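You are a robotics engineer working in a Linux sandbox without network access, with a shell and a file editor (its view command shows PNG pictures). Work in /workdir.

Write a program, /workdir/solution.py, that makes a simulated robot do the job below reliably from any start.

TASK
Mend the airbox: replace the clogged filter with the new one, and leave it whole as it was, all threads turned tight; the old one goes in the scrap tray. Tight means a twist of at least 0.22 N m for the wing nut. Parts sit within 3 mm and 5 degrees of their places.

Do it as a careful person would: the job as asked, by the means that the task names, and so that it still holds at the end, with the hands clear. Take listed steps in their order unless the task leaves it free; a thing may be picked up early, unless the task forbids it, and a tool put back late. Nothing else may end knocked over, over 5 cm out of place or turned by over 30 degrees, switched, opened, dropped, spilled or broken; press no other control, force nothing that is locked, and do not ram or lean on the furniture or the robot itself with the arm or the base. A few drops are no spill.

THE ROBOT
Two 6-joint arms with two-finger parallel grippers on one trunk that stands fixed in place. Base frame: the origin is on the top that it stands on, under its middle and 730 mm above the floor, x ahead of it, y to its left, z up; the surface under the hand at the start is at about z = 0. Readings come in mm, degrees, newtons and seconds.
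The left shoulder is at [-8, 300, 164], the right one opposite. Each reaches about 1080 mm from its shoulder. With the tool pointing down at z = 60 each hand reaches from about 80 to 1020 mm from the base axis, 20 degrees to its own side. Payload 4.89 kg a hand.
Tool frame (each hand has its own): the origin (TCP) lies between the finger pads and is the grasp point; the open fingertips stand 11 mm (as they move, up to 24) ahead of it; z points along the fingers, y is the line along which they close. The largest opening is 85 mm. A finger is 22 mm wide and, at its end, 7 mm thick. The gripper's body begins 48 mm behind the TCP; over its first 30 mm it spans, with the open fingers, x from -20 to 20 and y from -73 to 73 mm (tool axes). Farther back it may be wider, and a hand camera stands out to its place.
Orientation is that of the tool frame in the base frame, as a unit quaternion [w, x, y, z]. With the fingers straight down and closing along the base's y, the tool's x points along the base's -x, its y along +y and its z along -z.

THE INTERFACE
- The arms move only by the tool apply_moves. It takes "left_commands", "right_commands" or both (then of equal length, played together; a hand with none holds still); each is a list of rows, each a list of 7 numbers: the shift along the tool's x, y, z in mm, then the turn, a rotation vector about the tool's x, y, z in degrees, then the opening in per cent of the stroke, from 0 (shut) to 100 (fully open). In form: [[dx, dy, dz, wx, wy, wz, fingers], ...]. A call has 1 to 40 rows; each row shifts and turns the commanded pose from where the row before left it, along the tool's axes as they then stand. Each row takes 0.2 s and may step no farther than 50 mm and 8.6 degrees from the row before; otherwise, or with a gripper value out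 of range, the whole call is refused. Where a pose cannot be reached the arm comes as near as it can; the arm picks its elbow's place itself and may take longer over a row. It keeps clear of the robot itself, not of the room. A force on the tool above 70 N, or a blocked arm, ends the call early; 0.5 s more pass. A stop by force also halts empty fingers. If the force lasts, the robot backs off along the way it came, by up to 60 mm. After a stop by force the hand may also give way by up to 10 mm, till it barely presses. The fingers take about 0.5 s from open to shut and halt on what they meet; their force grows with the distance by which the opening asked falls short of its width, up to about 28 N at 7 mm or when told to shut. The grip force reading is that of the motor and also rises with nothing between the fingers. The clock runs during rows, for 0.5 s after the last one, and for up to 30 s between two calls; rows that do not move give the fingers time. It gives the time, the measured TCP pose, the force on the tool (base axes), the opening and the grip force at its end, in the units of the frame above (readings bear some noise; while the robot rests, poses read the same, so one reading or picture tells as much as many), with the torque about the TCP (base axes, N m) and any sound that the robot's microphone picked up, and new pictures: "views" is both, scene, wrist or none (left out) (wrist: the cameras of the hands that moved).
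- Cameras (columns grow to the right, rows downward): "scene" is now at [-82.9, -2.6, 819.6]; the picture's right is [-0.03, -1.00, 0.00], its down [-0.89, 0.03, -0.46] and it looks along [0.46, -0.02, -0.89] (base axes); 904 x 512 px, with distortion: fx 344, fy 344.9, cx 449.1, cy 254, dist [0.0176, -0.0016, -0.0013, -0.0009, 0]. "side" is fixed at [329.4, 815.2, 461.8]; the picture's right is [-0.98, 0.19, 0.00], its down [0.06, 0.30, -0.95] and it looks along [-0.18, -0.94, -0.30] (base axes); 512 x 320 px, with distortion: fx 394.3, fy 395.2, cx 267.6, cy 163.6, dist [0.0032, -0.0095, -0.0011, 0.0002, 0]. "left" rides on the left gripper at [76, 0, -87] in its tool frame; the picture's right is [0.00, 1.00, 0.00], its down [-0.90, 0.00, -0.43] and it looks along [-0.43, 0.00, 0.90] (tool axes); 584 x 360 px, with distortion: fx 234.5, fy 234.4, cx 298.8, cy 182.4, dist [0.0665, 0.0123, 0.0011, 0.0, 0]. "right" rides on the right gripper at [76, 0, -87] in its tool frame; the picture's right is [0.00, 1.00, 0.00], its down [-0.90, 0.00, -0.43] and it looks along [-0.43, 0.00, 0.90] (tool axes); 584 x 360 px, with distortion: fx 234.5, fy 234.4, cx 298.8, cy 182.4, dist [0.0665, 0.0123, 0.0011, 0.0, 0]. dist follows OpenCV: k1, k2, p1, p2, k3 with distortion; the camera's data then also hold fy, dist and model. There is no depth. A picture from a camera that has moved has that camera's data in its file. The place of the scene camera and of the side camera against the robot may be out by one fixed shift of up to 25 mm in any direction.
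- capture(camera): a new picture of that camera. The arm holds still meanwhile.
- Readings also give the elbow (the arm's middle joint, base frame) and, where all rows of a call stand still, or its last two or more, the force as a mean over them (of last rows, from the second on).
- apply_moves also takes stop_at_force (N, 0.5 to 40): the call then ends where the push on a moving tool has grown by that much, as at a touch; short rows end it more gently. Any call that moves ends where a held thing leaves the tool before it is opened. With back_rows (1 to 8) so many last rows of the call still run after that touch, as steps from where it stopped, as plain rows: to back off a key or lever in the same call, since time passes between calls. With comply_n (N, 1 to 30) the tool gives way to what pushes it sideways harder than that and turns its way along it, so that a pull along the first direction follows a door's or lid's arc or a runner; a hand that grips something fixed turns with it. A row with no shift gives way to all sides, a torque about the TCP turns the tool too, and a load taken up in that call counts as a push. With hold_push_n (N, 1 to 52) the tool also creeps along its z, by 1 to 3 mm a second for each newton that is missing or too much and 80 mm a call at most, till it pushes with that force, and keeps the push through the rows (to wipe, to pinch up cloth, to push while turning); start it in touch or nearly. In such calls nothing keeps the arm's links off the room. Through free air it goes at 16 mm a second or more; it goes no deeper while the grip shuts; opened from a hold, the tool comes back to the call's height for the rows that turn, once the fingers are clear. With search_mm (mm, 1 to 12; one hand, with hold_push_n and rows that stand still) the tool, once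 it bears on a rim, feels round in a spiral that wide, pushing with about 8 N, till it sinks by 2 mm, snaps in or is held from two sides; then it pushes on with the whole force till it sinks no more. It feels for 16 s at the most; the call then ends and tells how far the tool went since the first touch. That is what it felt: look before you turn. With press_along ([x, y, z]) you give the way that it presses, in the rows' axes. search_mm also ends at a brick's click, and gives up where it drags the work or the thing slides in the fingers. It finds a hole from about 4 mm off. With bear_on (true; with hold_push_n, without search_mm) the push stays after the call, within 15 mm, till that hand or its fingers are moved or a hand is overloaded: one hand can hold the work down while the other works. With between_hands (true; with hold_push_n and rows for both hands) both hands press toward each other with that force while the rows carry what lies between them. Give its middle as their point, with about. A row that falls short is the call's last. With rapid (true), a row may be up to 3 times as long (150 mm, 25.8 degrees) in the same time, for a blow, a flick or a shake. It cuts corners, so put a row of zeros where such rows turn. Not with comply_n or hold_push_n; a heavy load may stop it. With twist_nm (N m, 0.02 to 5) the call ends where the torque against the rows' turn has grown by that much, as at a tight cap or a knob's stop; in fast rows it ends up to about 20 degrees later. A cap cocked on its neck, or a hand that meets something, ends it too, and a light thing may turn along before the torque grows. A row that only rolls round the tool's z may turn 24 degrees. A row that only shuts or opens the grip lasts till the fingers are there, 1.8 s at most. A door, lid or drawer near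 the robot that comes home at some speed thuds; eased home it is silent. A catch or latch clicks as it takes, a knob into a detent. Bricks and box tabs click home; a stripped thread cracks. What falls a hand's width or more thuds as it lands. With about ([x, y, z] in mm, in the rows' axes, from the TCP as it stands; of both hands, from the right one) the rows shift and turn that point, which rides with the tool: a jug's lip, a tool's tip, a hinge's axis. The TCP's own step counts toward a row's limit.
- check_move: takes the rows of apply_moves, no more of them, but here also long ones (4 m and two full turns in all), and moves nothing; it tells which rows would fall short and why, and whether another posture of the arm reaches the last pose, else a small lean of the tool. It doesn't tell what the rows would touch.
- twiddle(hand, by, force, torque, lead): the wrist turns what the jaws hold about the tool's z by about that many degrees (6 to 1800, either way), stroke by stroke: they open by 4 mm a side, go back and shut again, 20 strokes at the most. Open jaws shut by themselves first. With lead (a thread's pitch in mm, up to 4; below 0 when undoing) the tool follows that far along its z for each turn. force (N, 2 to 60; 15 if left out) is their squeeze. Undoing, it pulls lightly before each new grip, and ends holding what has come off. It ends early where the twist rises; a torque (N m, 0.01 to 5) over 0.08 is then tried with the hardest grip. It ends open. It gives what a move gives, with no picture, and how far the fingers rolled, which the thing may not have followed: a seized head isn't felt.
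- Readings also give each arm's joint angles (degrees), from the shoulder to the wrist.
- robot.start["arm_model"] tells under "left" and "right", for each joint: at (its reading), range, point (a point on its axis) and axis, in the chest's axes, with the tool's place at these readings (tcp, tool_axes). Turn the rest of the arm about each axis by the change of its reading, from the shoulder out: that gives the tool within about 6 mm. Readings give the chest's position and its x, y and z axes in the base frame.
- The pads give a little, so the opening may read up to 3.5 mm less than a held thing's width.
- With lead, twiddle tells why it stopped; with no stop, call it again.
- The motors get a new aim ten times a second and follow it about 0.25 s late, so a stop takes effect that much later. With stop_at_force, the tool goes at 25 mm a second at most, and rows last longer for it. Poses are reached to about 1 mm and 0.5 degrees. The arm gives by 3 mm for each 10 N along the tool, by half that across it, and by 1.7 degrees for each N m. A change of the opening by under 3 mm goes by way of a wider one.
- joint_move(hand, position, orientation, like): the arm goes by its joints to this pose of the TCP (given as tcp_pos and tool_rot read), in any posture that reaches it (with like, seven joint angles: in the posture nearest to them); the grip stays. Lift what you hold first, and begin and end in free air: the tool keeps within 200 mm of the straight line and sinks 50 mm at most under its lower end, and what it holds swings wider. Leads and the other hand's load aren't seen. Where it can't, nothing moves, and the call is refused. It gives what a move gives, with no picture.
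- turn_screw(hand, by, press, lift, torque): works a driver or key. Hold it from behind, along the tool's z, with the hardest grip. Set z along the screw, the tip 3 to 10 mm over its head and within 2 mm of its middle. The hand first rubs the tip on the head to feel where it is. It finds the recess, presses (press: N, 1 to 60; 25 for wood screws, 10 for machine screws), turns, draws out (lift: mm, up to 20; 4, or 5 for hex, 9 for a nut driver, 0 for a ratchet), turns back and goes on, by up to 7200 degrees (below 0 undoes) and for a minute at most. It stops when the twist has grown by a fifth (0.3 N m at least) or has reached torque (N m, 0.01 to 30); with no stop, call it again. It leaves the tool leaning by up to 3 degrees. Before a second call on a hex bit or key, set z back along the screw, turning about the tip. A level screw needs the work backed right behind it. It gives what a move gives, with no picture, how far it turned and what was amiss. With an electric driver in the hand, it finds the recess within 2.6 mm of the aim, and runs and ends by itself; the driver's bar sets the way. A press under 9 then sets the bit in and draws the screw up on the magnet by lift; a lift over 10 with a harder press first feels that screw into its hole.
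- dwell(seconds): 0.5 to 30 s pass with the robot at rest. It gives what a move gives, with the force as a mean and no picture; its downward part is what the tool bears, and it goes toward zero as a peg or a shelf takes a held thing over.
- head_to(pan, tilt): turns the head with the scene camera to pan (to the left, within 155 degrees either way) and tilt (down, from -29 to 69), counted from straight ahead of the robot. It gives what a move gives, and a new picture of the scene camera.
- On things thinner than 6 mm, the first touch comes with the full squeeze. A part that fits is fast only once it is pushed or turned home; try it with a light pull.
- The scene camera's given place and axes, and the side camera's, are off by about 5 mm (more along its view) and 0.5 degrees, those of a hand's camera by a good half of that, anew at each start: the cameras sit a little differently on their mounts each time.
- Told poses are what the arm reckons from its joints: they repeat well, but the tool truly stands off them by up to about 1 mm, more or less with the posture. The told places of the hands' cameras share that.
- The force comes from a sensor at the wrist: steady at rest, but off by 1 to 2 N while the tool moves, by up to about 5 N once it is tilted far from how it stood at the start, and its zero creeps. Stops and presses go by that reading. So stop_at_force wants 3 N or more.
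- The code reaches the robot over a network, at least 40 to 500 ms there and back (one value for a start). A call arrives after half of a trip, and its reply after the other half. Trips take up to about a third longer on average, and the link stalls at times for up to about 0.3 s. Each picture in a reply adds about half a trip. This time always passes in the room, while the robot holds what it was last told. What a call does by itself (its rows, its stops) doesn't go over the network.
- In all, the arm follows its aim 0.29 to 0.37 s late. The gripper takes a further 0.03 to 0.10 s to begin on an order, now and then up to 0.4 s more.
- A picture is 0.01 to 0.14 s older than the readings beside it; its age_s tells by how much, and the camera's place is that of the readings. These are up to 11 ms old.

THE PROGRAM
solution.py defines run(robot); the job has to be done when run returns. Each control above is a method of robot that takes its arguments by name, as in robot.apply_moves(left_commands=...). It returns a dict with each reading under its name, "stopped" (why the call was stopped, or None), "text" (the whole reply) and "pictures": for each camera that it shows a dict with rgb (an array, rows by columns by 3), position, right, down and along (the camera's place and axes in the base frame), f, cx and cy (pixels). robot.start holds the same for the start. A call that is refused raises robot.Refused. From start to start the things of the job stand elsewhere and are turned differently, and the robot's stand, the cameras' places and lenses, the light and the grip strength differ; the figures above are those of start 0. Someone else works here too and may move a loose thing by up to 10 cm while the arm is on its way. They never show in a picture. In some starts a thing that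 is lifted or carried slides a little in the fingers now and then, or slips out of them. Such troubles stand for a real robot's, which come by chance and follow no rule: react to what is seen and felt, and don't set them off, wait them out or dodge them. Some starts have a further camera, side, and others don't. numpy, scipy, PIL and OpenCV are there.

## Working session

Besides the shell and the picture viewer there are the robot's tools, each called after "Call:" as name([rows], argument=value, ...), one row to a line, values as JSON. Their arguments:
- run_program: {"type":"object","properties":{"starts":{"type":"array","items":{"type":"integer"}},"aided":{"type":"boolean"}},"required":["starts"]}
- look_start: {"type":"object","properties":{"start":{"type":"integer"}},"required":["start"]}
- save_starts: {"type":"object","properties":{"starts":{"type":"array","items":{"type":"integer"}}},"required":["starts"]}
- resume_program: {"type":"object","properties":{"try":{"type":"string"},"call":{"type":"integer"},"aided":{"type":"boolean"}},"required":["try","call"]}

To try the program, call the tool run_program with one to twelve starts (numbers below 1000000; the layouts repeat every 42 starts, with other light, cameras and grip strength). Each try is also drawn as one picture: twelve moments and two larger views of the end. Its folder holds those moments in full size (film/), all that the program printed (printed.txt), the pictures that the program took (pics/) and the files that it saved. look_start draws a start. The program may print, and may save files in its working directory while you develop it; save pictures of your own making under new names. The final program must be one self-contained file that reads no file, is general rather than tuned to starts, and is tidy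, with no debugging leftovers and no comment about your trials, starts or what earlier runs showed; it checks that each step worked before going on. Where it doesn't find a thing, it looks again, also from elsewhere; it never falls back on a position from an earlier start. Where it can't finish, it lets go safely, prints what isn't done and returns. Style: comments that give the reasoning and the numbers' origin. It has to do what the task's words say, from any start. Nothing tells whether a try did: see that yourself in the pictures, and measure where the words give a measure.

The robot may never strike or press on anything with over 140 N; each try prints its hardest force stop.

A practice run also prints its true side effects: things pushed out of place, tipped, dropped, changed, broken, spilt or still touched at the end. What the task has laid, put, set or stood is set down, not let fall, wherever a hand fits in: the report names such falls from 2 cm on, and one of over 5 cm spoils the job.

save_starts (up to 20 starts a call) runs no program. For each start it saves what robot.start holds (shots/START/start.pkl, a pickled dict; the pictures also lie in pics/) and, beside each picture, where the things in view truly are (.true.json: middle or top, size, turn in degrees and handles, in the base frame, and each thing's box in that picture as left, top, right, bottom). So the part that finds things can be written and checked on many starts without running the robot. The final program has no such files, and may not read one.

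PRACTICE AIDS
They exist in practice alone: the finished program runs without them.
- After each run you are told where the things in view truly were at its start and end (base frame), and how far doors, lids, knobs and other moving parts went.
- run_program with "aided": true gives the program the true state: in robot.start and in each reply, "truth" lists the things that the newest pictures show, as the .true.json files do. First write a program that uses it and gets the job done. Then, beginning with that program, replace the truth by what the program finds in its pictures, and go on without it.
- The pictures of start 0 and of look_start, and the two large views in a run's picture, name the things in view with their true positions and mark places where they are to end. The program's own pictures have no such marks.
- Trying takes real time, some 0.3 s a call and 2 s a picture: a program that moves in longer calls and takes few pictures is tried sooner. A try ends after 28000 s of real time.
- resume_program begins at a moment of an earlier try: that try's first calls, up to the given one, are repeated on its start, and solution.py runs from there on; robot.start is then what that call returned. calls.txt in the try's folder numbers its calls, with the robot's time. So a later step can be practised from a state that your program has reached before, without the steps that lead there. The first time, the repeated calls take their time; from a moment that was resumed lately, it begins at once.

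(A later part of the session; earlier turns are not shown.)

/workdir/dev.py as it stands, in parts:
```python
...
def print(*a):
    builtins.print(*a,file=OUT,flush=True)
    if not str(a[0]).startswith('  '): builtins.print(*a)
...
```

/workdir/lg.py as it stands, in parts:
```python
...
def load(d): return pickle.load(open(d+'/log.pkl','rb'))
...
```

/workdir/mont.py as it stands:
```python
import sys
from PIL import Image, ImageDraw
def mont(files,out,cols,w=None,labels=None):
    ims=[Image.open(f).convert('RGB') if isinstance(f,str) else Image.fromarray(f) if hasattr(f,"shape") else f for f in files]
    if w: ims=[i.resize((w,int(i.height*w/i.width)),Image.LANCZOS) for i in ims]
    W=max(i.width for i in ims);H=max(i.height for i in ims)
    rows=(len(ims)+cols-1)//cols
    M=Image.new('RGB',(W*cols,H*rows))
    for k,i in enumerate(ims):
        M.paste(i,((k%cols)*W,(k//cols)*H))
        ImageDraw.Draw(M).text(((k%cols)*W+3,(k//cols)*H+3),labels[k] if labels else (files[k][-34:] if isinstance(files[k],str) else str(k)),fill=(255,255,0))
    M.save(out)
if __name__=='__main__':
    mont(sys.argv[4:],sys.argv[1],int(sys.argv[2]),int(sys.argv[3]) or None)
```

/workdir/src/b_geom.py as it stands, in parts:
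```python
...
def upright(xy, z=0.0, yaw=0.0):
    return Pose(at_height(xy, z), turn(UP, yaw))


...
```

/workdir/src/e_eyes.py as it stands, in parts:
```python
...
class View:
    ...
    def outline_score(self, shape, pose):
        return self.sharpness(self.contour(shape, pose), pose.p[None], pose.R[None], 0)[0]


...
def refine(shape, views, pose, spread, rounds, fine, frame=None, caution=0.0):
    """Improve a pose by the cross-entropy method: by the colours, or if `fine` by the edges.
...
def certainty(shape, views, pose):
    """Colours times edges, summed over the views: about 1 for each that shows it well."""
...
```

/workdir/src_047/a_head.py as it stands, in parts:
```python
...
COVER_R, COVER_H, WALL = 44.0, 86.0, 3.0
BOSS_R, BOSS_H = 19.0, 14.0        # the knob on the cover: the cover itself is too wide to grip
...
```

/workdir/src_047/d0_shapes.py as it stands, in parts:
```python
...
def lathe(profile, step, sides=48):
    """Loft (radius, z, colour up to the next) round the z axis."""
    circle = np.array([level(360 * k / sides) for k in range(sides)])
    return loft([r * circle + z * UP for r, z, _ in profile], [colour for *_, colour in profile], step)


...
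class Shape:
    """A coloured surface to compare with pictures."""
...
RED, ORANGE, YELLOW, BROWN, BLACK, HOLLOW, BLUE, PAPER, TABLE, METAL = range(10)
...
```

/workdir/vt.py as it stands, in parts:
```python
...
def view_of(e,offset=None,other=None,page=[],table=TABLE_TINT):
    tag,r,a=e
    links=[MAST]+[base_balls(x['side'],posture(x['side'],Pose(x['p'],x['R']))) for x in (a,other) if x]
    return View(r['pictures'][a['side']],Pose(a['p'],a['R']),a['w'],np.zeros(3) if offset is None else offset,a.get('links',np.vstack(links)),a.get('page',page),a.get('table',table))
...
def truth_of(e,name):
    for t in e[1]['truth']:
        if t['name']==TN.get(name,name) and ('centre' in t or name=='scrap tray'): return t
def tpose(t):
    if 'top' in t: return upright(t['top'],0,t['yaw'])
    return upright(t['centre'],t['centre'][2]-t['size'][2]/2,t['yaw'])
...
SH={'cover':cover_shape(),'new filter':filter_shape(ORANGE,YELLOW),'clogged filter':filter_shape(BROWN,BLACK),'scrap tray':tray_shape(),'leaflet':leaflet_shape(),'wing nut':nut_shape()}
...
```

```bash
cd /workdir && sed -n 330,660p src/f_job.py
```

```text
        arm = self.arm
        x, _, z = compose(inverse(arm.pose), part.pose).p      # across them, the pads draw it into place
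        grip = Pose(np.array([x, pinch.beside, z]), arm.aim.R.T @ part.pose.R)
        arm.set_fingers(0.0)
        if arm.width < EMPTY or pinch is not ANYHOW and abs(arm.width - pinch.width) > 5.5:     # pads give 3.5, facets 2
            raise Trouble(f"the fingers shut to {arm.width} mm instead of {pinch.width}")
        if self.on_stud(part):             # aim where the stud has drawn the hand, so that it does not bind
            arm.shift(Pose(at_height(arm.pose.p, arm.aim.p[2]), arm.aim.R))
        self.hold(part, grip)
        part.misses = 0

    def hold(self, part, grip):
        """Note how the part is held, or with None that it is not."""
        if part.pose:
            self.taken_as = part.pose.R
        self.grip, part.pose = grip, None
        self.arm.load = carried(grip, part.outline()) if grip else np.zeros((0, 4))

    def lift(self, part):
        """Raise the held part straight up, off the stud if it is over it."""
        foot = self.held_at().p
        rise = (OVER_STUD if apart(foot, self.stud) < part.radius + 10 else 40) - foot[2]
        if self.arm.feel(raised(self.arm.aim, max(rise, 15.0)), 5.0, 8.0):
            raise Trouble("it is caught")

    def regard(self, part):
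        """See how the part sits in the fingers: it may slide at any time. They hide most of the nut."""
        if part is not self.nut:
            sure, grip = self.eyes.in_hand(part, self.eyes.look(self.arm), self.grip)
            if sure > SEEN:
                self.hold(part, grip)

    def tool_for(self, place):
        """The tool pose that has the held part at this place."""
        return compose(place, inverse(self.grip))

    def held_at(self):
        return compose(self.arm.pose, self.grip)

    def placings(self, xy, heights, obstacles, rest=STANDING, wanted=None):
        """(merit, pose) for the held part at rest at xy, the best first. The hand needs room at all heights."""
        ranked = []
        for yaw in np.arange(0, 360, 30) + (wanted or 0):
            places = [compose(upright(xy, z, yaw), rest) for z in heights]
            tools = [self.tool_for(place) for place in places]
            if 180 - tilt_of(tools[0]) > SLANT + 5:
                return []
            tools.append(backed_off(tools[0], HOVER))
            room = min(self.arm.clearance(tool, obstacles, self.arm.width + 22) for tool in tools)
            if room > 0:
                turning = abs(posture(self.arm.side, tools[0]).roll - self.arm.roll)
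                ranked.append((min(room, ROOM + 8) - 0.02 * turning + 10 * (yaw == wanted), places[0]))
        return sorted(ranked, key=lambda item: -item[0])

    def carry(self, part, place, over):
        """Carry the held part to `over` mm above a place. False if there is no way there and down.

        It could drop and roll, so it is high only between the stud and a free spot beside the airbox.
        """
        arm, goal, obstacles = self.arm, raised(place, over), self.obstacles()
        low, high = sorted((arm.aim, self.tool_for(goal)), key=lambda tool: tool.p[2])
        if high.p[2] - low.p[2] > 100:
            lead = at_height(high.R @ self.grip.p, 0)
            for spot in self.free_spots(part, [part.radius + 102], low.p):
                foot, top = (Pose(at_height(spot, z) - lead, high.R) for z in (low.p[2] + 5, high.p[2]))
                if (all(arm.clearance(tool, obstacles) > ROOM for tool in (foot, between(foot, top, 0.5), top))
                        and any(arm.routes(low, foot, obstacles, foot.p[2] + 30)) and arm.try_travel(foot, obstacles)):
                    self.regard(part)
                    break
        down = self.tool_for(raised(place, -10.0))
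        return arm.try_travel(self.tool_for(goal), obstacles, [down, backed_off(down, HOVER + 20)])

    # ---- putting down

    def stand(self, part, place):
        """Set the held part down at `place`, over which it hangs."""
        arm = self.arm
        self.regard(part)
        arm.shift(self.tool_for(raised(place, 18.0)))
        if not arm.feel(self.tool_for(raised(place, -20.0)), 1.0):
            raise Trouble("nothing is under it")
        self.release(part, Pose(at_height(self.held_at().p, place.p[2]), place.R))

    def release(self, part, pose):
        arm = self.arm
        self.hold(part, None)
        part.pose = pose
        arm.set_fingers(min(STROKE, arm.width + 22))
        arm.shift(backed_off(arm.aim, HOVER))

    def rests(self, part):
        """The ways to put the held part down: standing or, where its grip does not allow that, tipped over.

        The nut is tipped only so far that it rocks onto its foot, or else laid as it lay.
        """
        angle = 25 if part is self.nut else 90
        tipped = min((turn(self.grip.R[1], sense * angle) for sense in (1, -1)), key=lambda R: R[2] @ self.grip.R[2])
        return [STANDING] + [Pose(part.shape.rest_height(R) * UP - R @ part.shape.middle, R) for R in (tipped, self.taken_as)]

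    def side_places(self, part):
        """Poses for it on free table, near the airbox if that can be: those with room first, then tighter ones."""
        obstacles = self.obstacles()
        near, far = (self.free_spots(part, radii, self.stud) for radii in (range(170, 311, 20), range(330, 451, 20)))
        if part is self.nut and self.cover in self.stack() and self.old in self.stack():
            near = sorted(near, key=lambda spot: -min(apart(spot, near[0]), 130))     # the best is kept for the cover

        def is_handy(place):
            """Whether the next grip can stand it up. No place is tried twice."""
            return (all(apart(part.shape.middle_at(place), spot) > 45 for spot in self.laid_at)
                    and any(merit > -AWKWARD / 2 for merit, _ in self.grasps(part, place, obstacles)))
        for rest, spots in product(self.rests(part), (near, far)):
            lying, tight = tilt_of(rest) > FALLEN, []
            for spot in spots:
                options = self.placings(spot, (0, 45), obstacles, rest)
                for merit, place in islice((each for each in options[:6] if not lying or is_handy(each[1])), 1):
                    if merit > ROOM:
                        yield place
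                    else:
                        tight.append((merit, place))
            yield from (place for _, place in sorted(tight, key=lambda option: -option[0]))

    def set_aside(self, part):
        for place in self.side_places(part):
            if self.carry(part, place, 35.0):
                self.stand(part, place)
                if tilt_of(place) < FALLEN:
                    part.pose = upright(part.pose.p, 0.0, heading_of(place.R[:, 0]))
                else:
                    self.laid_at.append(part.shape.middle_at(place))
                self.has_moved(part)
                return
        raise Trouble("there is no free place for it")

    def scrap(self, part):
        """Put it in the tray, a little off the middle if that gives the arm more room."""
        spots = [self.tray.p] + [self.tray.p + 20 * level(h) for h in range(0, 360, 45)]
        for rest in self.rests(part):
            options = [(merit - 0.1 * apart(spot, self.tray.p), place) for spot in spots
                       for merit, place in self.placings(spot, (TRAY_FLOOR, 50), self.obstacles("tray"), rest)[:2]]
            for _, place in sorted(options, key=lambda option: -option[0]):
                if self.carry(part, place, 44.0):
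                    self.stand(part, place)
                    if self.has_moved(part) and apart(part.shape.middle_at(part.pose), self.tray.p) > 45:
                        raise Trouble("it is not in the tray")
                    return
        raise Trouble("the tray is out of reach")

    # ---- the stud

    def fit(self, part):
        """Lower filter or cover over the stud, whose tip has to find a hole with 1 mm of play."""
        arm, meets = self.arm, STUD_TOP - part.roof
        if self.grip.R[2, 2] > -0.87:          # held more than 30 degrees askew
            raise Trouble("it needs a better grip")
        options = self.placings(self.stud, (part.seat_z, OVER_STUD), self.obstacles("airbox", *self.stack()),
                                wanted=self.cover_yaw if part is self.cover else None)
        for _, seat in options:
            if self.carry(part, seat, OVER_STUD - part.seat_z):
                break
        else:
            raise Trouble("it cannot be brought over the stud as it is held")

        def at(z, along=0.0, across=0.0):
            """The part's hole on the stud's axis, and its foot swung so far along and across the pads."""
            R = turn(arm.aim.R[:, 1] * along - arm.aim.R[:, 0] * across, math.degrees(1 / part.roof)) @ seat.R
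            return self.tool_for(Pose(at_height(self.stud, z + part.roof) - part.roof * R[:, 2], R))
        for _ in range(4):
            blocked = arm.feel(at(meets + 14), 4.0, 4.0)
            self.regard(part)
            arm.settle(at(self.held_at().p[2] + 10 if blocked else meets + 8))
            if blocked:
                continue
            if not arm.feel(at(meets - 5), 0.5):
                break
            arm.follow([], rest=10, hold_push_n=4, search_mm=4, press_along=arm.downward)
            self.regard(part)
            if self.held_at().p[2] < meets - 4:
                break
        else:
            raise Trouble("the stud does not find its hole")
        # The foot has 1 mm of play too, round the dish's boss or within its rim, which are 6 mm high.
        for swing in ((0, 0), (1.5, 0), (-1.5, 0), (0, 1.5), (0, -1.5), (3, 0), (-3, 0)):
            if any(swing):
                arm.shift(at(part.seat_z + 9, *swing), rest=1)
            arm.feel(at(part.seat_z - 8, *swing), 1.2)
            self.regard(part)
            if self.held_at().p[2] < part.seat_z + 3:
                break
        else:
            raise Trouble("it does not go down on its seat")
        self.release(part, seat)
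        if self.has_moved(part):
            raise Trouble("it is not on its seat")

    def shut_on_hub(self):
        arm, width = self.arm, self.nut.pinch.width
        arm.set_fingers(0.0)
        if abs(arm.width - width) > 2.5:
            raise Trouble(f"the fingers shut to {arm.width} mm instead of {width}")

    def grip_anew(self, z, roll):
        """Swing the open fingers back round the nut and shut them again."""
        arm = self.arm
        arm.set_fingers(AROUND_WINGS)
        arm.spin(roll - arm.roll)
        arm.settle(self.over_stud(z, roll))
        self.shut_on_hub()

    def is_on_thread(self):
        """Pull 2.5 mm, which is some 5 N if the nut holds; a free nut comes along."""
        arm, before = self.arm, self.arm.pose.p[2]
        arm.shift(raised(arm.aim, 2.5), rest=3)
        held = arm.pose.p[2] - before < 0.9
        if held:
            arm.shift(raised(arm.aim, -2.0))
        return held

    def unscrew(self):
        """Undo the nut and lift it off."""
        arm, nut = self.arm, self.nut
        pinch = pinch_pose(nut.pinch, 0, 0)
        z = min(max(nut.pose.p[2], COVER_TOP), STUD_TOP) + pinch.p[2]
        roll = wrap(posture(arm.side, compose(nut.pose, pinch)).roll + 80, 180) - 80
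        arm.opening = AROUND_WINGS
        arm.travel(self.over_stud(z + 30, roll), self.obstacles())
        arm.settle(self.over_stud(z + 25, roll))
        if arm.feel(self.over_stud(z, roll), 4.0, 5.0):
            raise Trouble("the fingers met something on their way down")
        arm.settle(self.over_stud(z, roll))
        self.shut_on_hub()
        if self.is_on_thread():            # one that only sits on the stud's tip would jam if it were turned
            self.run_off(z, STUD_TOP + pinch.p[2])
        self.hold(nut, inverse(pinch))
        arm.shift(raised(arm.aim, OVER_STUD + 5 - self.held_at().p[2]))

    def run_off(self, z, top):
        """Half turns till the nut is free, while the hand rises from z to `top`. They also show the stud's axis."""
        arm, middles = self.arm, []
        for stroke in range(16):           # the stud stands out by 5 turns
            start = arm.pose.p
            arm.spin(90 - arm.roll, rest=3)
            if stroke:
                middles.append((start + arm.pose.p) / 2)
                self.stud = np.mean(middles[-5:], axis=0)
            if not self.is_on_thread():
                arm.spin(75, rise=1.5)     # the thread's last turn still hooks it till then
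                if not arm.feel(raised(arm.aim, 10), 1.0, 4.0):
                    break
                arm.spin(-75)
            z = min(z + PITCH / 2, top)
            self.grip_anew(z, -90)
        else:
            raise Trouble("it does not come off")
        for part in self.stack():
            part.pose = Pose(at_height(self.stud, part.pose.p[2]), part.pose.R)

    def screw_on(self, nut):
        """Start the nut on the thread, run it down in half turns and tighten it."""
        arm, hub = self.arm, nut.pinch
        reach = pinch_pose(hub, 0, 0).p[2]

        def at(z, astray=0.0):
            """The hand upright and wound up for a stroke, with the nut's foot on the stud's axis."""
            over = self.over_stud(z, 90)
            return Pose(over.p - over.R @ (self.grip.p + [astray, 0, 0]), over.R)
        if self.grip.R[2, 2] > -0.99 or abs(arm.width - hub.width) > 2.5:
            raise Trouble("it needs a better grip")
        if not self.carry(nut, compose(at(STUD_TOP), self.grip), 28.0):
            raise Trouble("it cannot be brought over the stud")
        # The stud draws it in from 1.5 mm off. Along the pads it may have slid farther than that.
        for astray in (0.0, 1.8, -1.8):
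            arm.spin(90 - arm.roll)
            if abs(arm.width - hub.width) > 2.5:
                raise Trouble("it needs a better grip")
            arm.settle(at(STUD_TOP + 8, astray))
            if not arm.feel(at(STUD_TOP - 6, astray), 0.3):
                raise Trouble("it missed the stud")
            arm.shift(raised(arm.aim, -0.7))   # 2 N, to keep it on the thread's start
            arm.spin(-180, rest=3)
            if self.is_on_thread():
                break
            arm.shift(raised(arm.aim, 6))
        else:
            raise Trouble("it does not take the thread")
        self.hold(nut, None)
        for stroke in range(1, 16):
            self.grip_anew(max(STUD_TOP - PITCH / 2 * (stroke + 1), COVER_TOP) + reach, 90)
            slack = arm.twist
            if not arm.spin(-180, step=15, twist_nm=0.12):
                break
        if stroke < 7:                         # of the 9 that bring it down on the cover
            raise Trouble("it binds before it is down")
        # The twist rises by 0.016 N m a degree.
        while arm.twist - slack < TIGHT and arm.roll > 6 - ROLL_LIMIT:
            arm.spin(-5, rest=3)
        if arm.twist - slack < TIGHT:
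            raise Trouble("it does not get tight")
        arm.set_fingers(AROUND_WINGS)
        arm.shift(raised(arm.aim, 100))
        nut.pose = upright(self.stud, nut.seat_z)


def run(robot):
    job = Job(robot)
    steps = job.steps()
    for index, (_, step) in enumerate(steps):
        try:
            step()
        except Trouble as trouble:
            print(f"Stopped: {trouble}. Not done: " + "; ".join(name for name, _ in steps[index:]))
            return
    print("The airbox is mended.")
```

```bash
cd /workdir && cat t60.py vt.py lg.py dev.py build.py ed.py; ls runs | tail -60 | tr '\n' ' '
```

```text
from vt import *
import sys
for r in sys.argv[1:]:
    L=load('runs/'+r);print(r,'used',L[-1][2]['offset'])
    def fit(ix,name,label,free=(0.3,0.3,0)):
        V=[view_of(L[i],np.zeros(3)) for i in ix]
        for v in V: v.offset=V[0].offset
        P=tpose(truth_of(L[ix[0]],name));sh=SH[name]
        if name=='cover': P=upright(P.p,round(P.p[2]/78)*78)
        for size in (3,1.5,.7):
            P2,ch=refine(sh,V,P,(*free,0,0,0,size,size,size),30,True,caution=.001);V[0].offset+=ch
        print('  ',label,ix,V[0].offset,[round(float(v.outline_score(sh,P2)),2) for v in V],P2.p-P.p)
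    ix=[i for i,e in enumerate(L) if e[0]=='look_twice/survey']
    fit(ix,'cover','survey')
    fit(ix[:2],'cover','survey far');fit(ix[2:],'cover','survey near')
    for name in ('cover','new filter'):
        for i in [i for i,e in enumerate(L) if e[0].startswith('has_moved '+name)][:5]:
            if truth_of(L[i],name): fit([i],name,L[i][0][:40])
import glob,numpy as np,cv2,pickle,time,sys
src=''.join(open(p).read() for p in sorted(glob.glob('src/[a-e]*_*.py')))
exec(compile(src,'all','exec'))
from lg import load
from mont import mont
np.set_printoptions(precision=2,suppress=True,linewidth=200)
TN={'wing nut':'wing nut','cover':'airbox cover','clogged filter':'clogged filter','new filter':'new filter'}
def page_of(L):
    for e in L:
        t=truth_of(e,'leaflet')
        if t: P=upright(t['centre'],0,t['yaw']);s=SH['leaflet'];return [P.p+(s.middle+1.03*(s.edges-s.middle))@P.R.T]
    return []
def view_of(e,offset=None,other=None,page=[],table=TABLE_TINT):
    tag,r,a=e
    links=[MAST]+[base_balls(x['side'],posture(x['side'],Pose(x['p'],x['R']))) for x in (a,other) if x]
    return View(r['pictures'][a['side']],Pose(a['p'],a['R']),a['w'],np.zeros(3) if offset is None else offset,a.get('links',np.vstack(links)),a.get('page',page),a.get('table',table))
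def survey_views(L):
    st={e[2]['side']:e[2] for e in L[:2]};V=[]
    for e in L:
        st[e[2]['side']]=e[2];V.append(view_of(e,None,[x for k,x in st.items() if k!=e[2]['side']][0]))
    return V
def truth_of(e,name):
    for t in e[1]['truth']:
        if t['name']==TN.get(name,name) and ('centre' in t or name=='scrap tray'): return t
def tpose(t):
    if 'top' in t: return upright(t['top'],0,t['yaw'])
    return upright(t['centre'],t['centre'][2]-t['size'][2]/2,t['yaw'])
def draw(v,shape,pose,zoom=3,pad=1.3,col=(0,255,0),size=None):
    im=np.clip(255*(v.picture['rgb']/255.)**.7,0,255).astype('u1')
    mid=pose.p+pose.R@shape.middle;u0,v0=v.project(mid[None]);h=size or max(12,shape.size*.5*pad*1.3*234/max(((mid-v.position)@v.axes[:,2]),30));z=160/h*zoom/3
    M=np.float32([[z,0,-(u0[0]-h)*z],[0,z,-(v0[0]-h)*z]]);n=int(2*h*z)
    out=cv2.warpAffine(im,M,(n,n),flags=cv2.INTER_CUBIC)
    E,a,b,w=v.contour(shape,pose);u,t=v.project(pose.p+E@pose.R.T)
    for x,y,k in zip(u,t,w):
        if k>0: cv2.circle(out,(int(round((x-u0[0]+h)*z*4)),int(round((y-v0[0]+h)*z*4))),3,col,-1,cv2.LINE_AA,2)
    return out
SH={'cover':cover_shape(),'new filter':filter_shape(ORANGE,YELLOW),'clogged filter':filter_shape(BROWN,BLACK),'scrap tray':tray_shape(),'leaflet':leaflet_shape(),'wing nut':nut_shape()}
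PARTS={p.name:p for p in new_parts()};EY=Eyes.__new__(Eyes)
import pickle,sys,glob,numpy as np
from mont import mont
def load(d): return pickle.load(open(d+'/log.pkl','rb'))
if __name__=='__main__':
    L=load(sys.argv[1]);tags=sys.argv[4].split(',') if len(sys.argv)>4 else None
    ims=[];lab=[]
    for tag,r,a in L:
        if tags and not any(t in tag for t in tags): continue
        for k,p in r['pictures'].items(): ims.append(p['rgb']);lab.append(tag)
    mont(ims,'v/a.png',int(sys.argv[2]),int(sys.argv[3]),lab)
import pickle,builtins,sys,functools,traceback
np.set_printoptions(precision=1,suppress=True,linewidth=200)
OUT=open('out.txt','w');LOG=[];JOB=[None]
def print(*a):
    builtins.print(*a,file=OUT,flush=True)
    if not str(a[0]).startswith('  '): builtins.print(*a)
def _f(x):
    if isinstance(x,Pinch): return f'P{x.width}/{x.tip_z}'
    if isinstance(x,Pose): return f"{np.round(x.p,1)}/y{heading_of(x.R[:,0]):.0f}/t{tilt_of(x):.0f}"
    if isinstance(x,Part): return x.name
    if isinstance(x,(float,np.floating)): return f"{x:.2f}"
    if isinstance(x,tuple): return '('+', '.join(_f(y) for y in x)+')'
    if isinstance(x,(list,View,Shape,range)) or callable(x): return '.'
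    if isinstance(x,np.ndarray) and x.size>3: return '.'
    return str(x)
def _trace(cls,*names):
    for name in names:
        def make(fn,name):
            def w(self,*a,**k):
                r='RAISED'
                try: r=fn(self,*a,**k);return r
                finally:
                    j=JOB[0];arm=j and (j.arm or j.arms[0])
                    print('  ',arm and arm.reply['t'],f'#{len(LOG)-1}',name,*[_f(x) for x in a],'->',_f(r),'' if cls is Eyes or not arm else f"@{_f(arm.pose)} w{arm.width} r{arm.roll:.0f} F{arm.force} T{arm.twist}")
            return w
        setattr(cls,name,make(getattr(cls,name),name))
_view=Eyes.view
def view(self,arm,picture):
    v=_view(self,arm,picture);f=sys._getframe(1)
    tags=[]
    while f and f.f_code.co_name!='run':
        n=f.f_code.co_name
        if n[0] not in '<_' and n not in('w','look','bring'): tags.append(n+(' '+f.f_locals['part'].name if isinstance(f.f_locals.get('part'),Part) else ''))
        f=f.f_back
    links=np.vstack([MAST]+[base_balls(e.side,posture(e.side,e.aim)) for e in self.arms])
    LOG.append(('/'.join(tags[:3]) or 'start',dict(pictures={arm.side:picture},truth=TRUTH[0]),dict(side=arm.side,p=v.tool.p,R=v.tool.R,w=arm.width,t=arm.reply['t'],links=links,page=self.page,offset=v.offset,table=self.table_tint)))
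    return v
Eyes.view=view;TRUTH=[None]
_trace(Eyes,'find_standing','find_stud','find_fallen','find_again','in_hand')
_trace(Job,'take','approach','close_on','lift','carry','stand','look_closely','is_on_thread','let_go','screw_on','fit','search','make_way')
_follow=Arm.follow
def follow(self,path,rest=0,**o):
    N[0]+=1
    try: return _follow(self,path,rest,**o)
    finally:
        if 'search_mm' in o: print('   SPIRAL',self.reply['text'][:300].replace('\n',' | '))
        elif self.reply.get('stopped') or 'sound' in self.reply['text']: print('   stop',self.reply['t'],_f(self.pose),(self.reply['stopped'] or '')[:90],[l for l in self.reply['text'].split('\n') if 'sound' in l])
Arm.follow=follow
_settle=Arm.settle;SET=[]
def settle(self,goal,*a):
    t=self.reply['t'];n=N[0];_settle(self,goal,*a);SET.append((N[0]-n,*(self.pose.p-goal.p),angle_between(self.pose.R,goal.R)))
Arm.settle=settle;N=[0]
_init=Job.__init__
def init(self,robot): _init(self,robot);JOB[0]=self
Job.__init__=init
run_job=run
class Spy:
    def __init__(s,r): s.r=r
    def __getattr__(s,k): return getattr(s.r,k)
    def capture(s,**k): r=s.r.capture(**k);TRUTH[0]=r.get('truth');return r
def run(robot):
    try: run_job(Spy(robot))
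    except SystemExit: pass
    except Exception: print(traceback.format_exc())
    finally:
        if JOB[0]: print('   offsets',JOB[0].eyes.offsets,'stud',JOB[0].stud)
        pickle.dump(LOG,open('log.pkl','wb'));pickle.dump(SET,open('set.pkl','wb'))
import sys,glob
parts=sorted(glob.glob('src/[a-y]*_*.py'))
s=''.join(open(p).read() for p in parts)
for extra in sys.argv[1:]: s+='\n\n'+open(extra).read()
open('solution.py','w').write(s)
def sub(path,a,b):
    s=open(path).read();assert s.count(a)==1,(path,s.count(a),a);open(path,'w').write(s.replace(a,b))
def cut(path,a,b,new):
    "replace from a up to (not incl.) b"
    s=open(path).read();i=s.index(a);j=s.index(b,i+1) if b else len(s);open(path,'w').write(s[:i]+new+s[j:])
h='src/a_head.py';g='src/b_geom.py';c='src/c_arm.py';sh='src/d0_shapes.py';d='src/d_parts.py';e='src/e_eyes.py';f='src/f_job.py'
041_start13 041_start16 041_start27 041_start38 041_start8 041_start81 041_start9 042_start102 043_start102 044_start17 044_start2 044_start3 044_start7 045_start7 046_start0 046_start10 046_start17 046_start18 046_start21 046_start23 046_start25 046_start3 046_start37 046_start4 047_start10 047_start102 047_start16 047_start17 047_start18 047_start21 047_start27 047_start3 047_start38 047_start41 047_start6 047_start81 048_start1 048_start11 048_start13 048_start2 048_start23 048_start25 048_start27 048_start37 048_start39 048_start4 048_start41 048_start9 049_start102 049_start105 049_start106 049_start107 049_start108 049_start109 049_start110 049_start111 049_start112 049_start121 049_start16 049_start81 
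```

```bash
cd /workdir && cat > t61.py <<'EOF'
# reference offsets from table views with truth
from vt import *
import sys,os
out={}
for r in sorted(glob.glob('runs/04[16789]_*')+glob.glob('runs/03[34]_*')):
    try: L=load(r)
    except Exception as e: continue
    if not L or 'offset' not in L[-1][2]: continue
    offs=[]
    for name in ('cover','new filter'):
        for i in [i for i,e in enumerate(L) if e[0].startswith('has_moved '+name) and 'take' in e[0]][:4]:
            t=L[i][1]['truth'] and truth_of(L[i],name)
            if not t: continue
            P=tpose(t)
            if abs(P.p[2])>1.0 or abs(t.get('tilt',0))>2: continue
            P=upright(P.p,0,0)
            v=view_of(L[i],np.zeros(3));sh=SH[name]
            for size in (3,1.5,.7):
                P2,ch=refine(sh,[v],P,(.3,.3,0,0,0,0,size,size,size),24,True,caution=.001);v.offset+=ch
            s=v.outline_score(sh,P2)
            if s>.7: offs.append(v.offset.copy())
    if len(offs)>=2:
        out[r]=np.median(offs,axis=0);print(r,len(offs),out[r],np.std(offs,axis=0),'used',L[-1][2]['offset'],flush=True)
pickle.dump(out,open('refoff.pkl','wb'))
EOF
OMP_NUM_THREADS=1 timeout 560 python3 t61.py
```

```text
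runs/033_start1 6 [-0.07 -1.82  1.05] [0.44 0.21 0.2 ] used [-0.37 -1.69  1.53]
runs/033_start13 4 [-1.05  1.41 -1.18] [0.21 0.46 0.28] used [-1.14  1.23 -0.25]
runs/033_start16 6 [-0.31 -0.04 -2.42] [0.18 0.28 0.33] used [ 0.13 -0.18 -1.61]
runs/033_start20 4 [-2.04  0.69  1.14] [0.13 0.32 0.34] used [-2.88  0.7   2.5 ]
runs/033_start23 4 [-0.27  2.08 -2.72] [0.31 0.38 0.39] used [-0.74  1.9  -1.91]
runs/033_start27 6 [-1.7   0.36  3.63] [0.23 0.39 0.19] used [-1.56  0.62  4.24]
runs/033_start37 4 [0.53 3.59 0.91] [0.2  0.54 0.77] used [-0.52  3.77  1.3 ]
runs/033_start38 8 [-1.08  1.94 -0.32] [1.25 0.47 0.54] used [-2.1   1.7   0.41]
runs/033_start4 4 [-0.42  2.03 -3.65] [0.2  0.36 0.37] used [-0.2   2.35 -3.23]
runs/033_start6 6 [-2.61  2.82  2.25] [0.39 0.37 0.27] used [-2.65  1.98  2.64]
runs/033_start8 4 [-1.33 -0.32 -0.88] [0.37 0.18 0.28] used [-1.15 -0.24 -0.17]
runs/033_start9 6 [ 0.69  1.13 -2.19] [0.27 0.43 0.25] used [ 0.24  1.   -1.43]
runs/034_start16 2 [ 0.09  0.23 -2.55] [0.06 0.13 0.35] used [ 0.13 -0.1  -1.57]
runs/034_start23 4 [-0.53  2.24 -2.56] [0.11 0.31 0.22] used [-0.78  1.8  -2.1 ]
runs/034_start46 4 [-5.63  1.68  9.87] [0.22 0.5  0.28] used [-5.92  1.92 10.11]
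runs/034_start47 8 [-2.36  4.7  -0.56] [0.36 0.49 0.13] used [-2.81  3.78 -0.3 ]
runs/034_start49 4 [ 0.53  2.18 -4.81] [0.18 0.36 0.18] used [ 0.74  2.06 -4.33]
runs/034_start52 4 [-2.06  4.44  4.3 ] [0.07 0.04 0.08] used [-0.48  4.    4.34]
runs/034_start53 4 [ 3.28 -0.04 -1.16] [0.17 0.35 0.16] used [ 3.23  0.22 -1.55]
runs/034_start59 4 [-1.16  0.24  0.28] [0.22 0.31 0.47] used [-1.63 -0.3   1.9 ]
runs/034_start70 4 [ 4.   -0.29 -0.35] [0.39 0.36 0.25] used [ 2.9  -0.92  0.49]
runs/034_start79 4 [ 0.3  -0.81 -1.55] [0.38 0.34 0.73] used [ 0.81 -2.11 -1.05]
runs/034_start81 4 [-2.23  2.63  1.23] [0.55 0.27 0.2 ] used [-2.54  2.56  2.  ]
runs/041_start100 6 [ 0.93 -1.92  2.61] [0.3  0.29 0.29] used [ 0.8  -2.3   3.09]
runs/041_start101 5 [0.27 0.76 1.25] [0.3  0.45 0.39] used [-1.67  0.91  0.42]
runs/041_start102 4 [ 0.87  0.13 -0.11] [0.44 0.17 0.38] used [0.38 0.54 0.27]
runs/041_start103 4 [-0.93 -1.31  3.71] [0.51 0.27 0.19] used [-0.69 -0.93  3.56]
runs/041_start104 4 [-6.53  3.19  3.36] [0.16 0.39 0.37] used [-5.45  2.99  3.66]
runs/041_start13 4 [-1.22  1.06 -1.03] [0.25 0.22 0.25] used [-1.1   1.22 -0.7 ]
runs/041_start27 4 [-1.73  0.39  3.58] [0.1  0.16 0.15] used [-1.61  0.73  4.08]
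runs/041_start38 4 [-1.32  2.69 -0.22] [0.34 0.09 0.31] used [-2.    1.72  0.04]
runs/041_start8 4 [-1.4  -0.47 -0.75] [0.36 0.2  0.41] used [-0.96 -0.29 -0.21]
runs/041_start9 6 [ 1.22  0.15 -2.34] [0.25 0.5  0.39] used [ 0.32  1.09 -1.53]
runs/046_start0 4 [ 1.11  1.68 -1.75] [0.23 0.58 0.34] used [ 1.7   2.14 -1.64]
runs/046_start10 4 [-1.92  1.06 -0.48] [0.08 0.3  0.13] used [-1.49  2.26 -0.01]
runs/046_start17 7 [ 3.68 -1.39 -4.06] [0.55 0.16 0.5 ] used [ 2.85 -1.15 -3.89]
runs/046_start18 6 [ 0.44 -0.75 -2.71] [0.38 0.22 0.31] used [ 0.32 -1.18 -2.33]
runs/046_start21 6 [ 2.84  1.23 -4.64] [0.31 0.31 0.21] used [ 3.19  1.48 -4.68]
runs/046_start23 6 [-0.7   2.12 -2.23] [0.22 0.21 0.33] used [-0.85  1.79 -1.43]
runs/046_start25 4 [-2.66  0.17  1.86] [0.07 0.23 0.17] used [-3.72  0.82  2.68]
runs/046_start3 4 [-1.81 -1.24 -2.41] [0.2  0.33 0.2 ] used [-2.39 -1.99 -1.47]
runs/046_start37 7 [0.17 3.8  1.25] [0.42 0.34 0.5 ] used [-0.51  3.66  1.61]
runs/046_start4 4 [ 0.19  2.   -3.98] [0.21 0.34 0.21] used [-0.06  2.5  -3.09]
runs/047_start10 4 [-1.58  0.92 -0.55] [0.4  0.56 0.26] used [-1.57  2.13 -0.34]
runs/047_start102 4 [0.73 0.19 0.01] [0.16 0.29 0.17] used [0.22 0.82 0.46]
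runs/047_start16 6 [-0.03  0.13 -2.32] [0.42 0.19 0.24] used [ 0.17 -0.18 -1.66]
runs/047_start17 4 [ 3.29 -1.46 -3.9 ] [0.14 0.39 0.22] used [ 2.69 -1.04 -3.63]
runs/047_start18 4 [ 1.05 -1.3  -3.21] [0.19 0.28 0.61] used [ 0.37 -1.4  -2.61]
runs/047_start21 2 [ 3.08  1.12 -4.61] [0.02 0.01 0.03] used [ 3.17  1.22 -4.62]
runs/047_start3 2 [-1.81 -1.11 -2.44] [0.21 0.14 0.15] used [-2.43 -1.85 -1.5 ]
runs/047_start38 6 [-1.38  2.04 -0.37] [0.21 0.36 0.38] used [-2.05  1.71  0.34]
runs/047_start6 4 [-2.69  3.1   2.32] [0.14 0.36 0.32] used [-2.63  1.75  2.43]
runs/047_start81 4 [-2.49  1.93  1.12] [0.35 0.53 0.47] used [-2.51  2.59  2.03]
runs/048_start1 2 [-0.66 -2.06  1.46] [0.31 0.07 0.11] used [ 0.   -1.59  1.46]
runs/048_start11 4 [-2.59  0.8  -0.4 ] [0.28 0.17 0.12] used [-1.78  0.91 -0.06]
runs/048_start13 2 [-1.56  0.86 -0.85] [0.04 0.17 0.11] used [-1.02  1.5  -0.75]
runs/048_start2 4 [-2.89 -0.63  4.67] [0.35 0.19 0.11] used [-2.46 -1.08  4.99]
runs/048_start23 8 [-0.8   2.11 -2.62] [0.28 0.39 0.18] used [-0.73  1.84 -1.99]
runs/048_start25 5 [-2.76 -0.12  1.78] [0.2  0.28 0.07] used [-3.6   0.63  2.5 ]
runs/048_start27 6 [-1.57  0.3   3.77] [0.32 0.12 0.42] used [-1.58  0.63  4.32]
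runs/048_start37 6 [0.1  3.3  1.45] [0.36 0.32 0.58] used [-0.36  3.8   1.53]
runs/048_start39 4 [-3.47  3.52  0.36] [0.18 0.19 0.49] used [-3.12  3.81  1.69]
runs/048_start4 3 [-0.08  1.98 -3.8 ] [0.08 0.53 0.29] used [-0.06  2.49 -3.24]
runs/048_start41 6 [ 1.23  1.59 -4.03] [0.2  0.42 0.32] used [ 0.85  2.12 -3.68]
runs/048_start9 4 [ 0.94  0.61 -2.14] [0.73 0.41 0.46] used [ 0.18  0.89 -1.32]
runs/049_start102 6 [ 0.23  0.27 -0.39] [0.68 0.29 0.87] used [ 0.4   0.54 -0.29]
runs/049_start105 6 [ 1.29 -2.28 -0.71] [0.78 0.24 0.26] used [ 1.66 -1.8  -0.73]
runs/049_start106 4 [-0.68  4.28 -3.88] [0.14 0.34 0.06] used [-0.08  4.17 -3.16]
runs/049_start107 4 [ 3.43  2.48 -0.39] [0.46 0.15 0.23] used [1.68 2.36 1.2 ]
runs/049_start108 4 [-5.23  1.7   3.45] [0.33 0.14 0.17] used [-4.51  1.86  4.18]
runs/049_start109 4 [-0.25  0.4  -0.06] [0.24 0.68 0.17] used [-0.02  0.52  0.37]
runs/049_start110 6 [-0.76  0.41  1.85] [2.61 0.22 0.44] used [-0.55  1.34  2.61]
runs/049_start111 4 [-0.2   2.48 -2.52] [0.23 0.31 0.16] used [-3.06  2.89  2.15]
runs/049_start112 4 [-0.5   1.71 -0.67] [0.26 0.15 0.27] used [-0.87  1.26  0.06]
runs/049_start121 4 [-4.06  1.58  1.58] [0.42 0.27 0.83] used [-4.3   1.41  2.51]
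runs/049_start16 8 [-0.07  0.32 -2.35] [0.34 0.21 0.23] used [ 0.02 -0.16 -1.29]
runs/049_start81 6 [-2.66  2.09  1.45] [0.32 0.24 0.33] used [-2.54  2.3   2.56]
```

```bash
cd /workdir && cat > t62.py <<'EOF'
from vt import *
import sys
ref=pickle.load(open('refoff.pkl','rb'))
def assembly(rim=47.7,top=6.3,low=-4):
    shoulder=[(COVER_R-8+8*math.cos(a),COVER_H-BOSS_H-12+12*math.sin(a),RED) for a in np.linspace(0,math.pi/2,6)]
    return Shape(lathe([(0,low,BLACK),(rim,low,BLACK),(rim,top,BLACK),(COVER_R-.3,top,RED),*shoulder,(BOSS_R,COVER_H-BOSS_H,RED),(BOSS_R,COVER_H-.6,RED),(0,COVER_H,RED)],6))
def top_only(top=6.3):
    shoulder=[(COVER_R-8+8*math.cos(a),COVER_H-BOSS_H-12+12*math.sin(a),RED) for a in np.linspace(0,math.pi/2,6)]
    return Shape(lathe([(0,top,RED),(COVER_R-.3,top,RED),*shoulder,(BOSS_R,COVER_H-BOSS_H,RED),(BOSS_R,COVER_H-.6,RED),(0,COVER_H,RED)],6))
VAR={'cur':(SH['cover'],(2.5,1.0)),'asm':(assembly(),(2.5,1.0)),'top':(top_only(),(2.5,1.0)),'asm3':(assembly(),(4,2.0,1.0)),'top3':(top_only(),(4,2.0,1.0))}
names=sys.argv[2].split(',')
seen=set();E={n:[] for n in names}
runs=[]
for r in sorted(ref,reverse=True):
    s=r.split('start')[1]
    if s not in seen: seen.add(s);runs.append(r)
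k=int(sys.argv[1])
for r in runs[k::2]:
    L=load(r);ix=[i for i,e in enumerate(L) if e[0]=='look_twice/survey']
    if len(ix)<2: continue
    T=tpose(truth_of(L[ix[0]],'cover'));V=[view_of(L[i],np.zeros(3)) for i in ix]
    line=r[5:]
    for n in names:
        sh,sizes=VAR[n];off=np.zeros(3)
        for v in V: v.offset=off
        pose,_=refine(sh,V,upright(T.p+[3,-3,0],78),(6,6),9,fine=False)
        for size in sizes:
            pose,ch=refine(sh,V,pose,(size,size,0,0,0,0,size,size,size),30,fine=True,caution=.002);off+=ch
        E[n].append([*(off-ref[r]),*(pose.p-T.p)[:2]]);line+=f' | {n} {off-ref[r]} {np.mean([v.outline_score(sh,pose) for v in V]):.2f} c{certainty(sh,V,pose)/len(V):.2f}'
    print(line,flush=True)
for n in names: a=np.array(E[n]);print(n,'mean',a.mean(0),'sd',a.std(0),'max',np.abs(a).max(0))
EOF
(OMP_NUM_THREADS=1 timeout 560 python3 t62.py 0 cur,asm,top > o0.txt &  OMP_NUM_THREADS=1 timeout 560 python3 t62.py 1 cur,asm,top > o1.txt; wait); cat o0.txt o1.txt
```

```text
049_start81 | cur [0.15 0.3  0.41] 1.50 c0.71 | asm [ 0.5   0.55 -0.33] 1.43 c0.31 | top [-0.11  0.35  1.01] 1.59 c0.84
049_start121 | cur [-0.22 -0.15  0.95] 1.32 c0.71 | asm [-0.02 -0.02  0.81] 1.25 c0.36 | top [-0.54 -0.18  1.48] 1.36 c0.80
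049_start111 | cur [-2.85  0.41  4.64] 1.36 c0.61 | asm [-0.5   0.45  1.13] 1.32 c0.32 | top [-0.82  0.57  1.88] 1.48 c0.72
049_start109 | cur [0.17 0.11 0.72] 1.31 c0.53 | asm [0.31 0.17 0.1 ] 1.23 c0.24 | top [-0.19  0.15  1.08] 1.35 c0.61
049_start107 | cur [-1.75 -0.1   1.56] 1.43 c0.54 | asm [-0.66  0.04 -0.1 ] 1.35 c0.23 | top [-1.16 -0.08  0.6 ] 1.48 c0.59
049_start105 | cur [ 0.39  0.48 -0.05] 1.44 c0.62 | asm [ 0.69  0.47 -0.64] 1.35 c0.28 | top [0.01 0.44 0.45] 1.50 c0.74
048_start9 | cur [-0.74  0.2   0.77] 1.52 c0.67 | asm [-0.61  0.34  0.34] 1.39 c0.26 | top [-1.06  0.17  1.17] 1.57 c0.74
048_start4 | cur [0.04 0.5  0.62] 1.54 c0.64 | asm [0.1  0.5  0.71] 1.44 c0.29 | top [-0.29  0.47  1.1 ] 1.59 c0.75
048_start37 | cur [-0.44  0.46  0.28] 1.43 c0.77 | asm [-0.36  0.75 -0.26] 1.34 c0.39 | top [-0.85  0.51  0.42] 1.47 c0.85
048_start25 | cur [-0.89  0.75  0.81] 1.54 c0.66 | asm [-1.39  0.75  1.24] 1.43 c0.28 | top [-1.21  0.77  1.2 ] 1.58 c0.74
048_start2 | cur [ 0.42 -0.43  0.25] 1.50 c0.49 | asm [ 0.66 -0.42 -0.08] 1.39 c0.16 | top [ 0.13 -0.38  0.73] 1.55 c0.56
048_start11 | cur [0.81 0.1  0.34] 1.62 c0.67 | asm [ 1.21  0.06 -0.34] 1.49 c0.27 | top [0.62 0.09 0.62] 1.69 c0.81
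047_start6 | cur [ 0.13 -1.23 -0.07] 1.31 c0.49 | asm [ 0.19 -1.26 -0.07] 1.24 c0.23 | top [-0.24 -1.29  0.5 ] 1.35 c0.57
047_start3 | cur [-0.62 -0.75  0.92] 1.36 c0.60 | asm [ 0.11  0.01 -0.79] 1.23 c0.23 | top [-1.02 -0.74  1.57] 1.41 c0.64
047_start18 | cur [-0.57 -0.17  0.32] 1.44 c0.49 | asm [-0.92 -0.17  0.72] 1.31 c0.15 | top [-1.2  -0.15  1.29] 1.49 c0.56
047_start10 | cur [0.02 1.09 0.34] 1.36 c0.47 | asm [ 0.07  1.45 -0.3 ] 1.26 c0.18 | top [-0.47  1.31  1.2 ] 1.41 c0.54
041_start8 | cur [0.45 0.26 0.54] 1.51 c0.55 | asm [0.52 0.31 0.23] 1.37 c0.18 | top [0.16 0.24 0.87] 1.55 c0.58
041_start103 | cur [ 0.22  0.4  -0.1 ] 1.33 c0.50 | asm [ 0.79  0.05 -1.51] 1.24 c0.22 | top [-0.06  0.36  0.1 ] 1.37 c0.59
041_start100 | cur [-0.18 -0.39  0.71] 1.49 c0.41 | asm [ 0.12 -0.37 -0.06] 1.36 c0.08 | top [-0.57 -0.45  0.83] 1.55 c0.51
034_start70 | cur [-1.18 -0.52  1.1 ] 1.27 c0.62 | asm [-1.16 -0.39  0.98] 1.21 c0.26 | top [-12.4   -2.94   2.16] 0.81 c0.39
034_start53 | cur [-0.06  0.27 -0.41] 1.43 c0.40 | asm [-0.07  0.26 -0.57] 1.31 c0.11 | top [-0.68  0.24  0.6 ] 1.47 c0.50
034_start49 | cur [ 0.23 -0.14  0.44] 1.54 c0.62 | asm [ 0.36 -0.2  -0.03] 1.42 c0.23 | top [-0.27 -0.17  1.13] 1.59 c0.71
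034_start46 | cur [-0.28  0.23  0.19] 1.36 c0.55 | asm [ 0.05  0.2  -0.4 ] 1.25 c0.24 | top [-0.59  0.28  0.58] 1.40 c0.66
cur mean [-0.29  0.07  0.66  0.1   0.16] sd [0.79 0.5  0.95 0.47 0.52] max [2.85 1.23 4.64 0.89 1.12]
asm mean [-0.    0.15  0.03  0.09  0.07] sd [0.63 0.52 0.65 0.49 0.51] max [1.39 1.45 1.51 1.03 0.85]
top mean [-0.99 -0.02  0.98  0.51 -0.18] sd [2.48 0.81 0.48 1.73 1.36] max [12.4   2.94  2.16  8.35  6.19]
049_start16 | cur [ 0.15 -0.36  0.95] 1.46 c0.59 | asm [ 0.4  -0.37  0.56] 1.33 c0.24 | top [-0.28 -0.43  1.46] 1.51 c0.65
049_start112 | cur [-0.34 -0.46  0.69] 1.42 c0.53 | asm [-0.21 -0.24  0.48] 1.31 c0.19 | top [-0.66 -0.49  1.14] 1.46 c0.58
049_start110 | cur [0.21 0.93 0.77] 1.55 c0.61 | asm [0.23 1.1  0.56] 1.41 c0.22 | top [-0.13  0.94  1.25] 1.60 c0.68
049_start108 | cur [0.78 0.12 0.72] 1.35 c0.49 | asm [0.93 0.16 0.36] 1.26 c0.21 | top [0.37 0.16 1.13] 1.39 c0.58
049_start106 | cur [ 0.62 -0.11  0.69] 1.71 c0.70 | asm [ 0.68 -0.07  0.48] 1.56 c0.24 | top [ 0.24 -0.02  1.3 ] 1.78 c0.79
049_start102 | cur [0.12 0.25 0.01] 1.42 c0.51 | asm [ 2.26  0.54 -2.  ] 1.21 c0.19 | top [-0.3   0.29  0.67] 1.47 c0.60
048_start41 | cur [-0.42  0.53  0.45] 1.51 c0.44 | asm [-0.37  0.63  0.15] 1.38 c0.10 | top [-0.88  0.55  1.1 ] 1.55 c0.50
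048_start39 | cur [0.38 0.27 1.39] 1.52 c0.71 | asm [0.54 0.43 1.02] 1.43 c0.34 | top [0.02 0.22 1.63] 1.57 c0.75
048_start27 | cur [-0.    0.33  0.52] 1.60 c0.64 | asm [0.11 0.28 0.17] 1.46 c0.25 | top [-0.41  0.37  1.11] 1.66 c0.78
048_start23 | cur [ 0.08 -0.32  0.66] 1.37 c0.56 | asm [ 0.23 -0.21  0.17] 1.31 c0.21 | top [-3.03 -0.27  4.44] 1.30 c0.50
048_start13 | cur [0.48 0.52 0.25] 1.28 c0.43 | asm [0.8  0.6  0.43] 1.18 c0.18 | top [0.13 0.39 0.54] 1.33 c0.53
048_start1 | cur [ 0.68  0.45 -0.02] 1.55 c0.60 | asm [ 0.82  0.47 -0.41] 1.39 c0.25 | top [0.13 0.6  0.63] 1.62 c0.73
047_start38 | cur [-0.66 -0.36  0.63] 1.50 c0.45 | asm [-0.62 -0.14  0.37] 1.40 c0.15 | top [-1.13 -0.24  1.26] 1.55 c0.56
047_start21 | cur [0.09 0.13 0.1 ] 1.50 c0.55 | asm [ 0.21  0.28 -0.47] 1.39 c0.23 | top [-0.34  0.19  0.65] 1.56 c0.69
047_start17 | cur [-0.82  0.34  0.55] 1.40 c0.72 | asm [-0.46  0.32  0.01] 1.34 c0.38 | top [-0.89  0.34  0.7 ] 1.48 c0.82
046_start0 | cur [0.59 0.46 0.16] 1.20 c0.44 | asm [ 0.54  0.47 -0.04] 1.13 c0.19 | top [0.15 0.54 0.69] 1.24 c0.52
041_start104 | cur [ 1.05 -0.21  0.36] 1.57 c0.52 | asm [ 1.25 -0.25 -0.09] 1.44 c0.14 | top [ 0.7  -0.13  0.79] 1.62 c0.54
041_start101 | cur [-1.86  0.08 -0.97] 1.09 c0.55 | asm [0.13 0.19 0.24] 1.20 c0.31 | top [-0.38  0.19  1.1 ] 1.29 c0.76
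034_start79 | cur [ 0.42 -1.24  0.86] 1.41 c0.81 | asm [ 0.74 -1.16  0.24] 1.37 c0.40 | top [-0.02 -1.22  1.37] 1.47 c0.84
034_start59 | cur [-0.36 -0.47  1.4 ] 1.47 c0.84 | asm [-0.13 -0.53  0.75] 1.39 c0.40 | top [-0.67 -0.68  1.49] 1.52 c0.89
034_start52 | cur [ 1.58 -0.39 -0.  ] 1.38 c0.53 | asm [ 1.78 -0.49 -0.55] 1.26 c0.16 | top [ 1.17 -0.54  0.8 ] 1.42 c0.58
034_start47 | cur [-0.54 -1.    0.95] 1.48 c0.51 | asm [-0.21 -1.02 -0.07] 1.39 c0.22 | top [-0.87 -0.98  0.91] 1.53 c0.63
033_start20 | cur [-0.82 -0.07  1.3 ] 1.67 c0.73 | asm [-0.84  0.02  1.15] 1.51 c0.35 | top [-1.14 -0.08  1.67] 1.72 c0.84
cur mean [ 0.06 -0.03  0.54  0.02  0.2 ] sd [0.72 0.5  0.52 0.61 0.66] max [1.86 1.24 1.4  1.21 2.05]
asm mean [ 0.38  0.04  0.15 -0.03  0.01] sd [0.73 0.53 0.62 0.62 0.55] max [2.26 1.16 2.   1.17 1.09]
top mean [-0.36 -0.01  1.21  0.08  0.11] sd [0.8  0.52 0.76 0.55 0.54] max [3.03 1.22 4.44 1.02 1.13]
```

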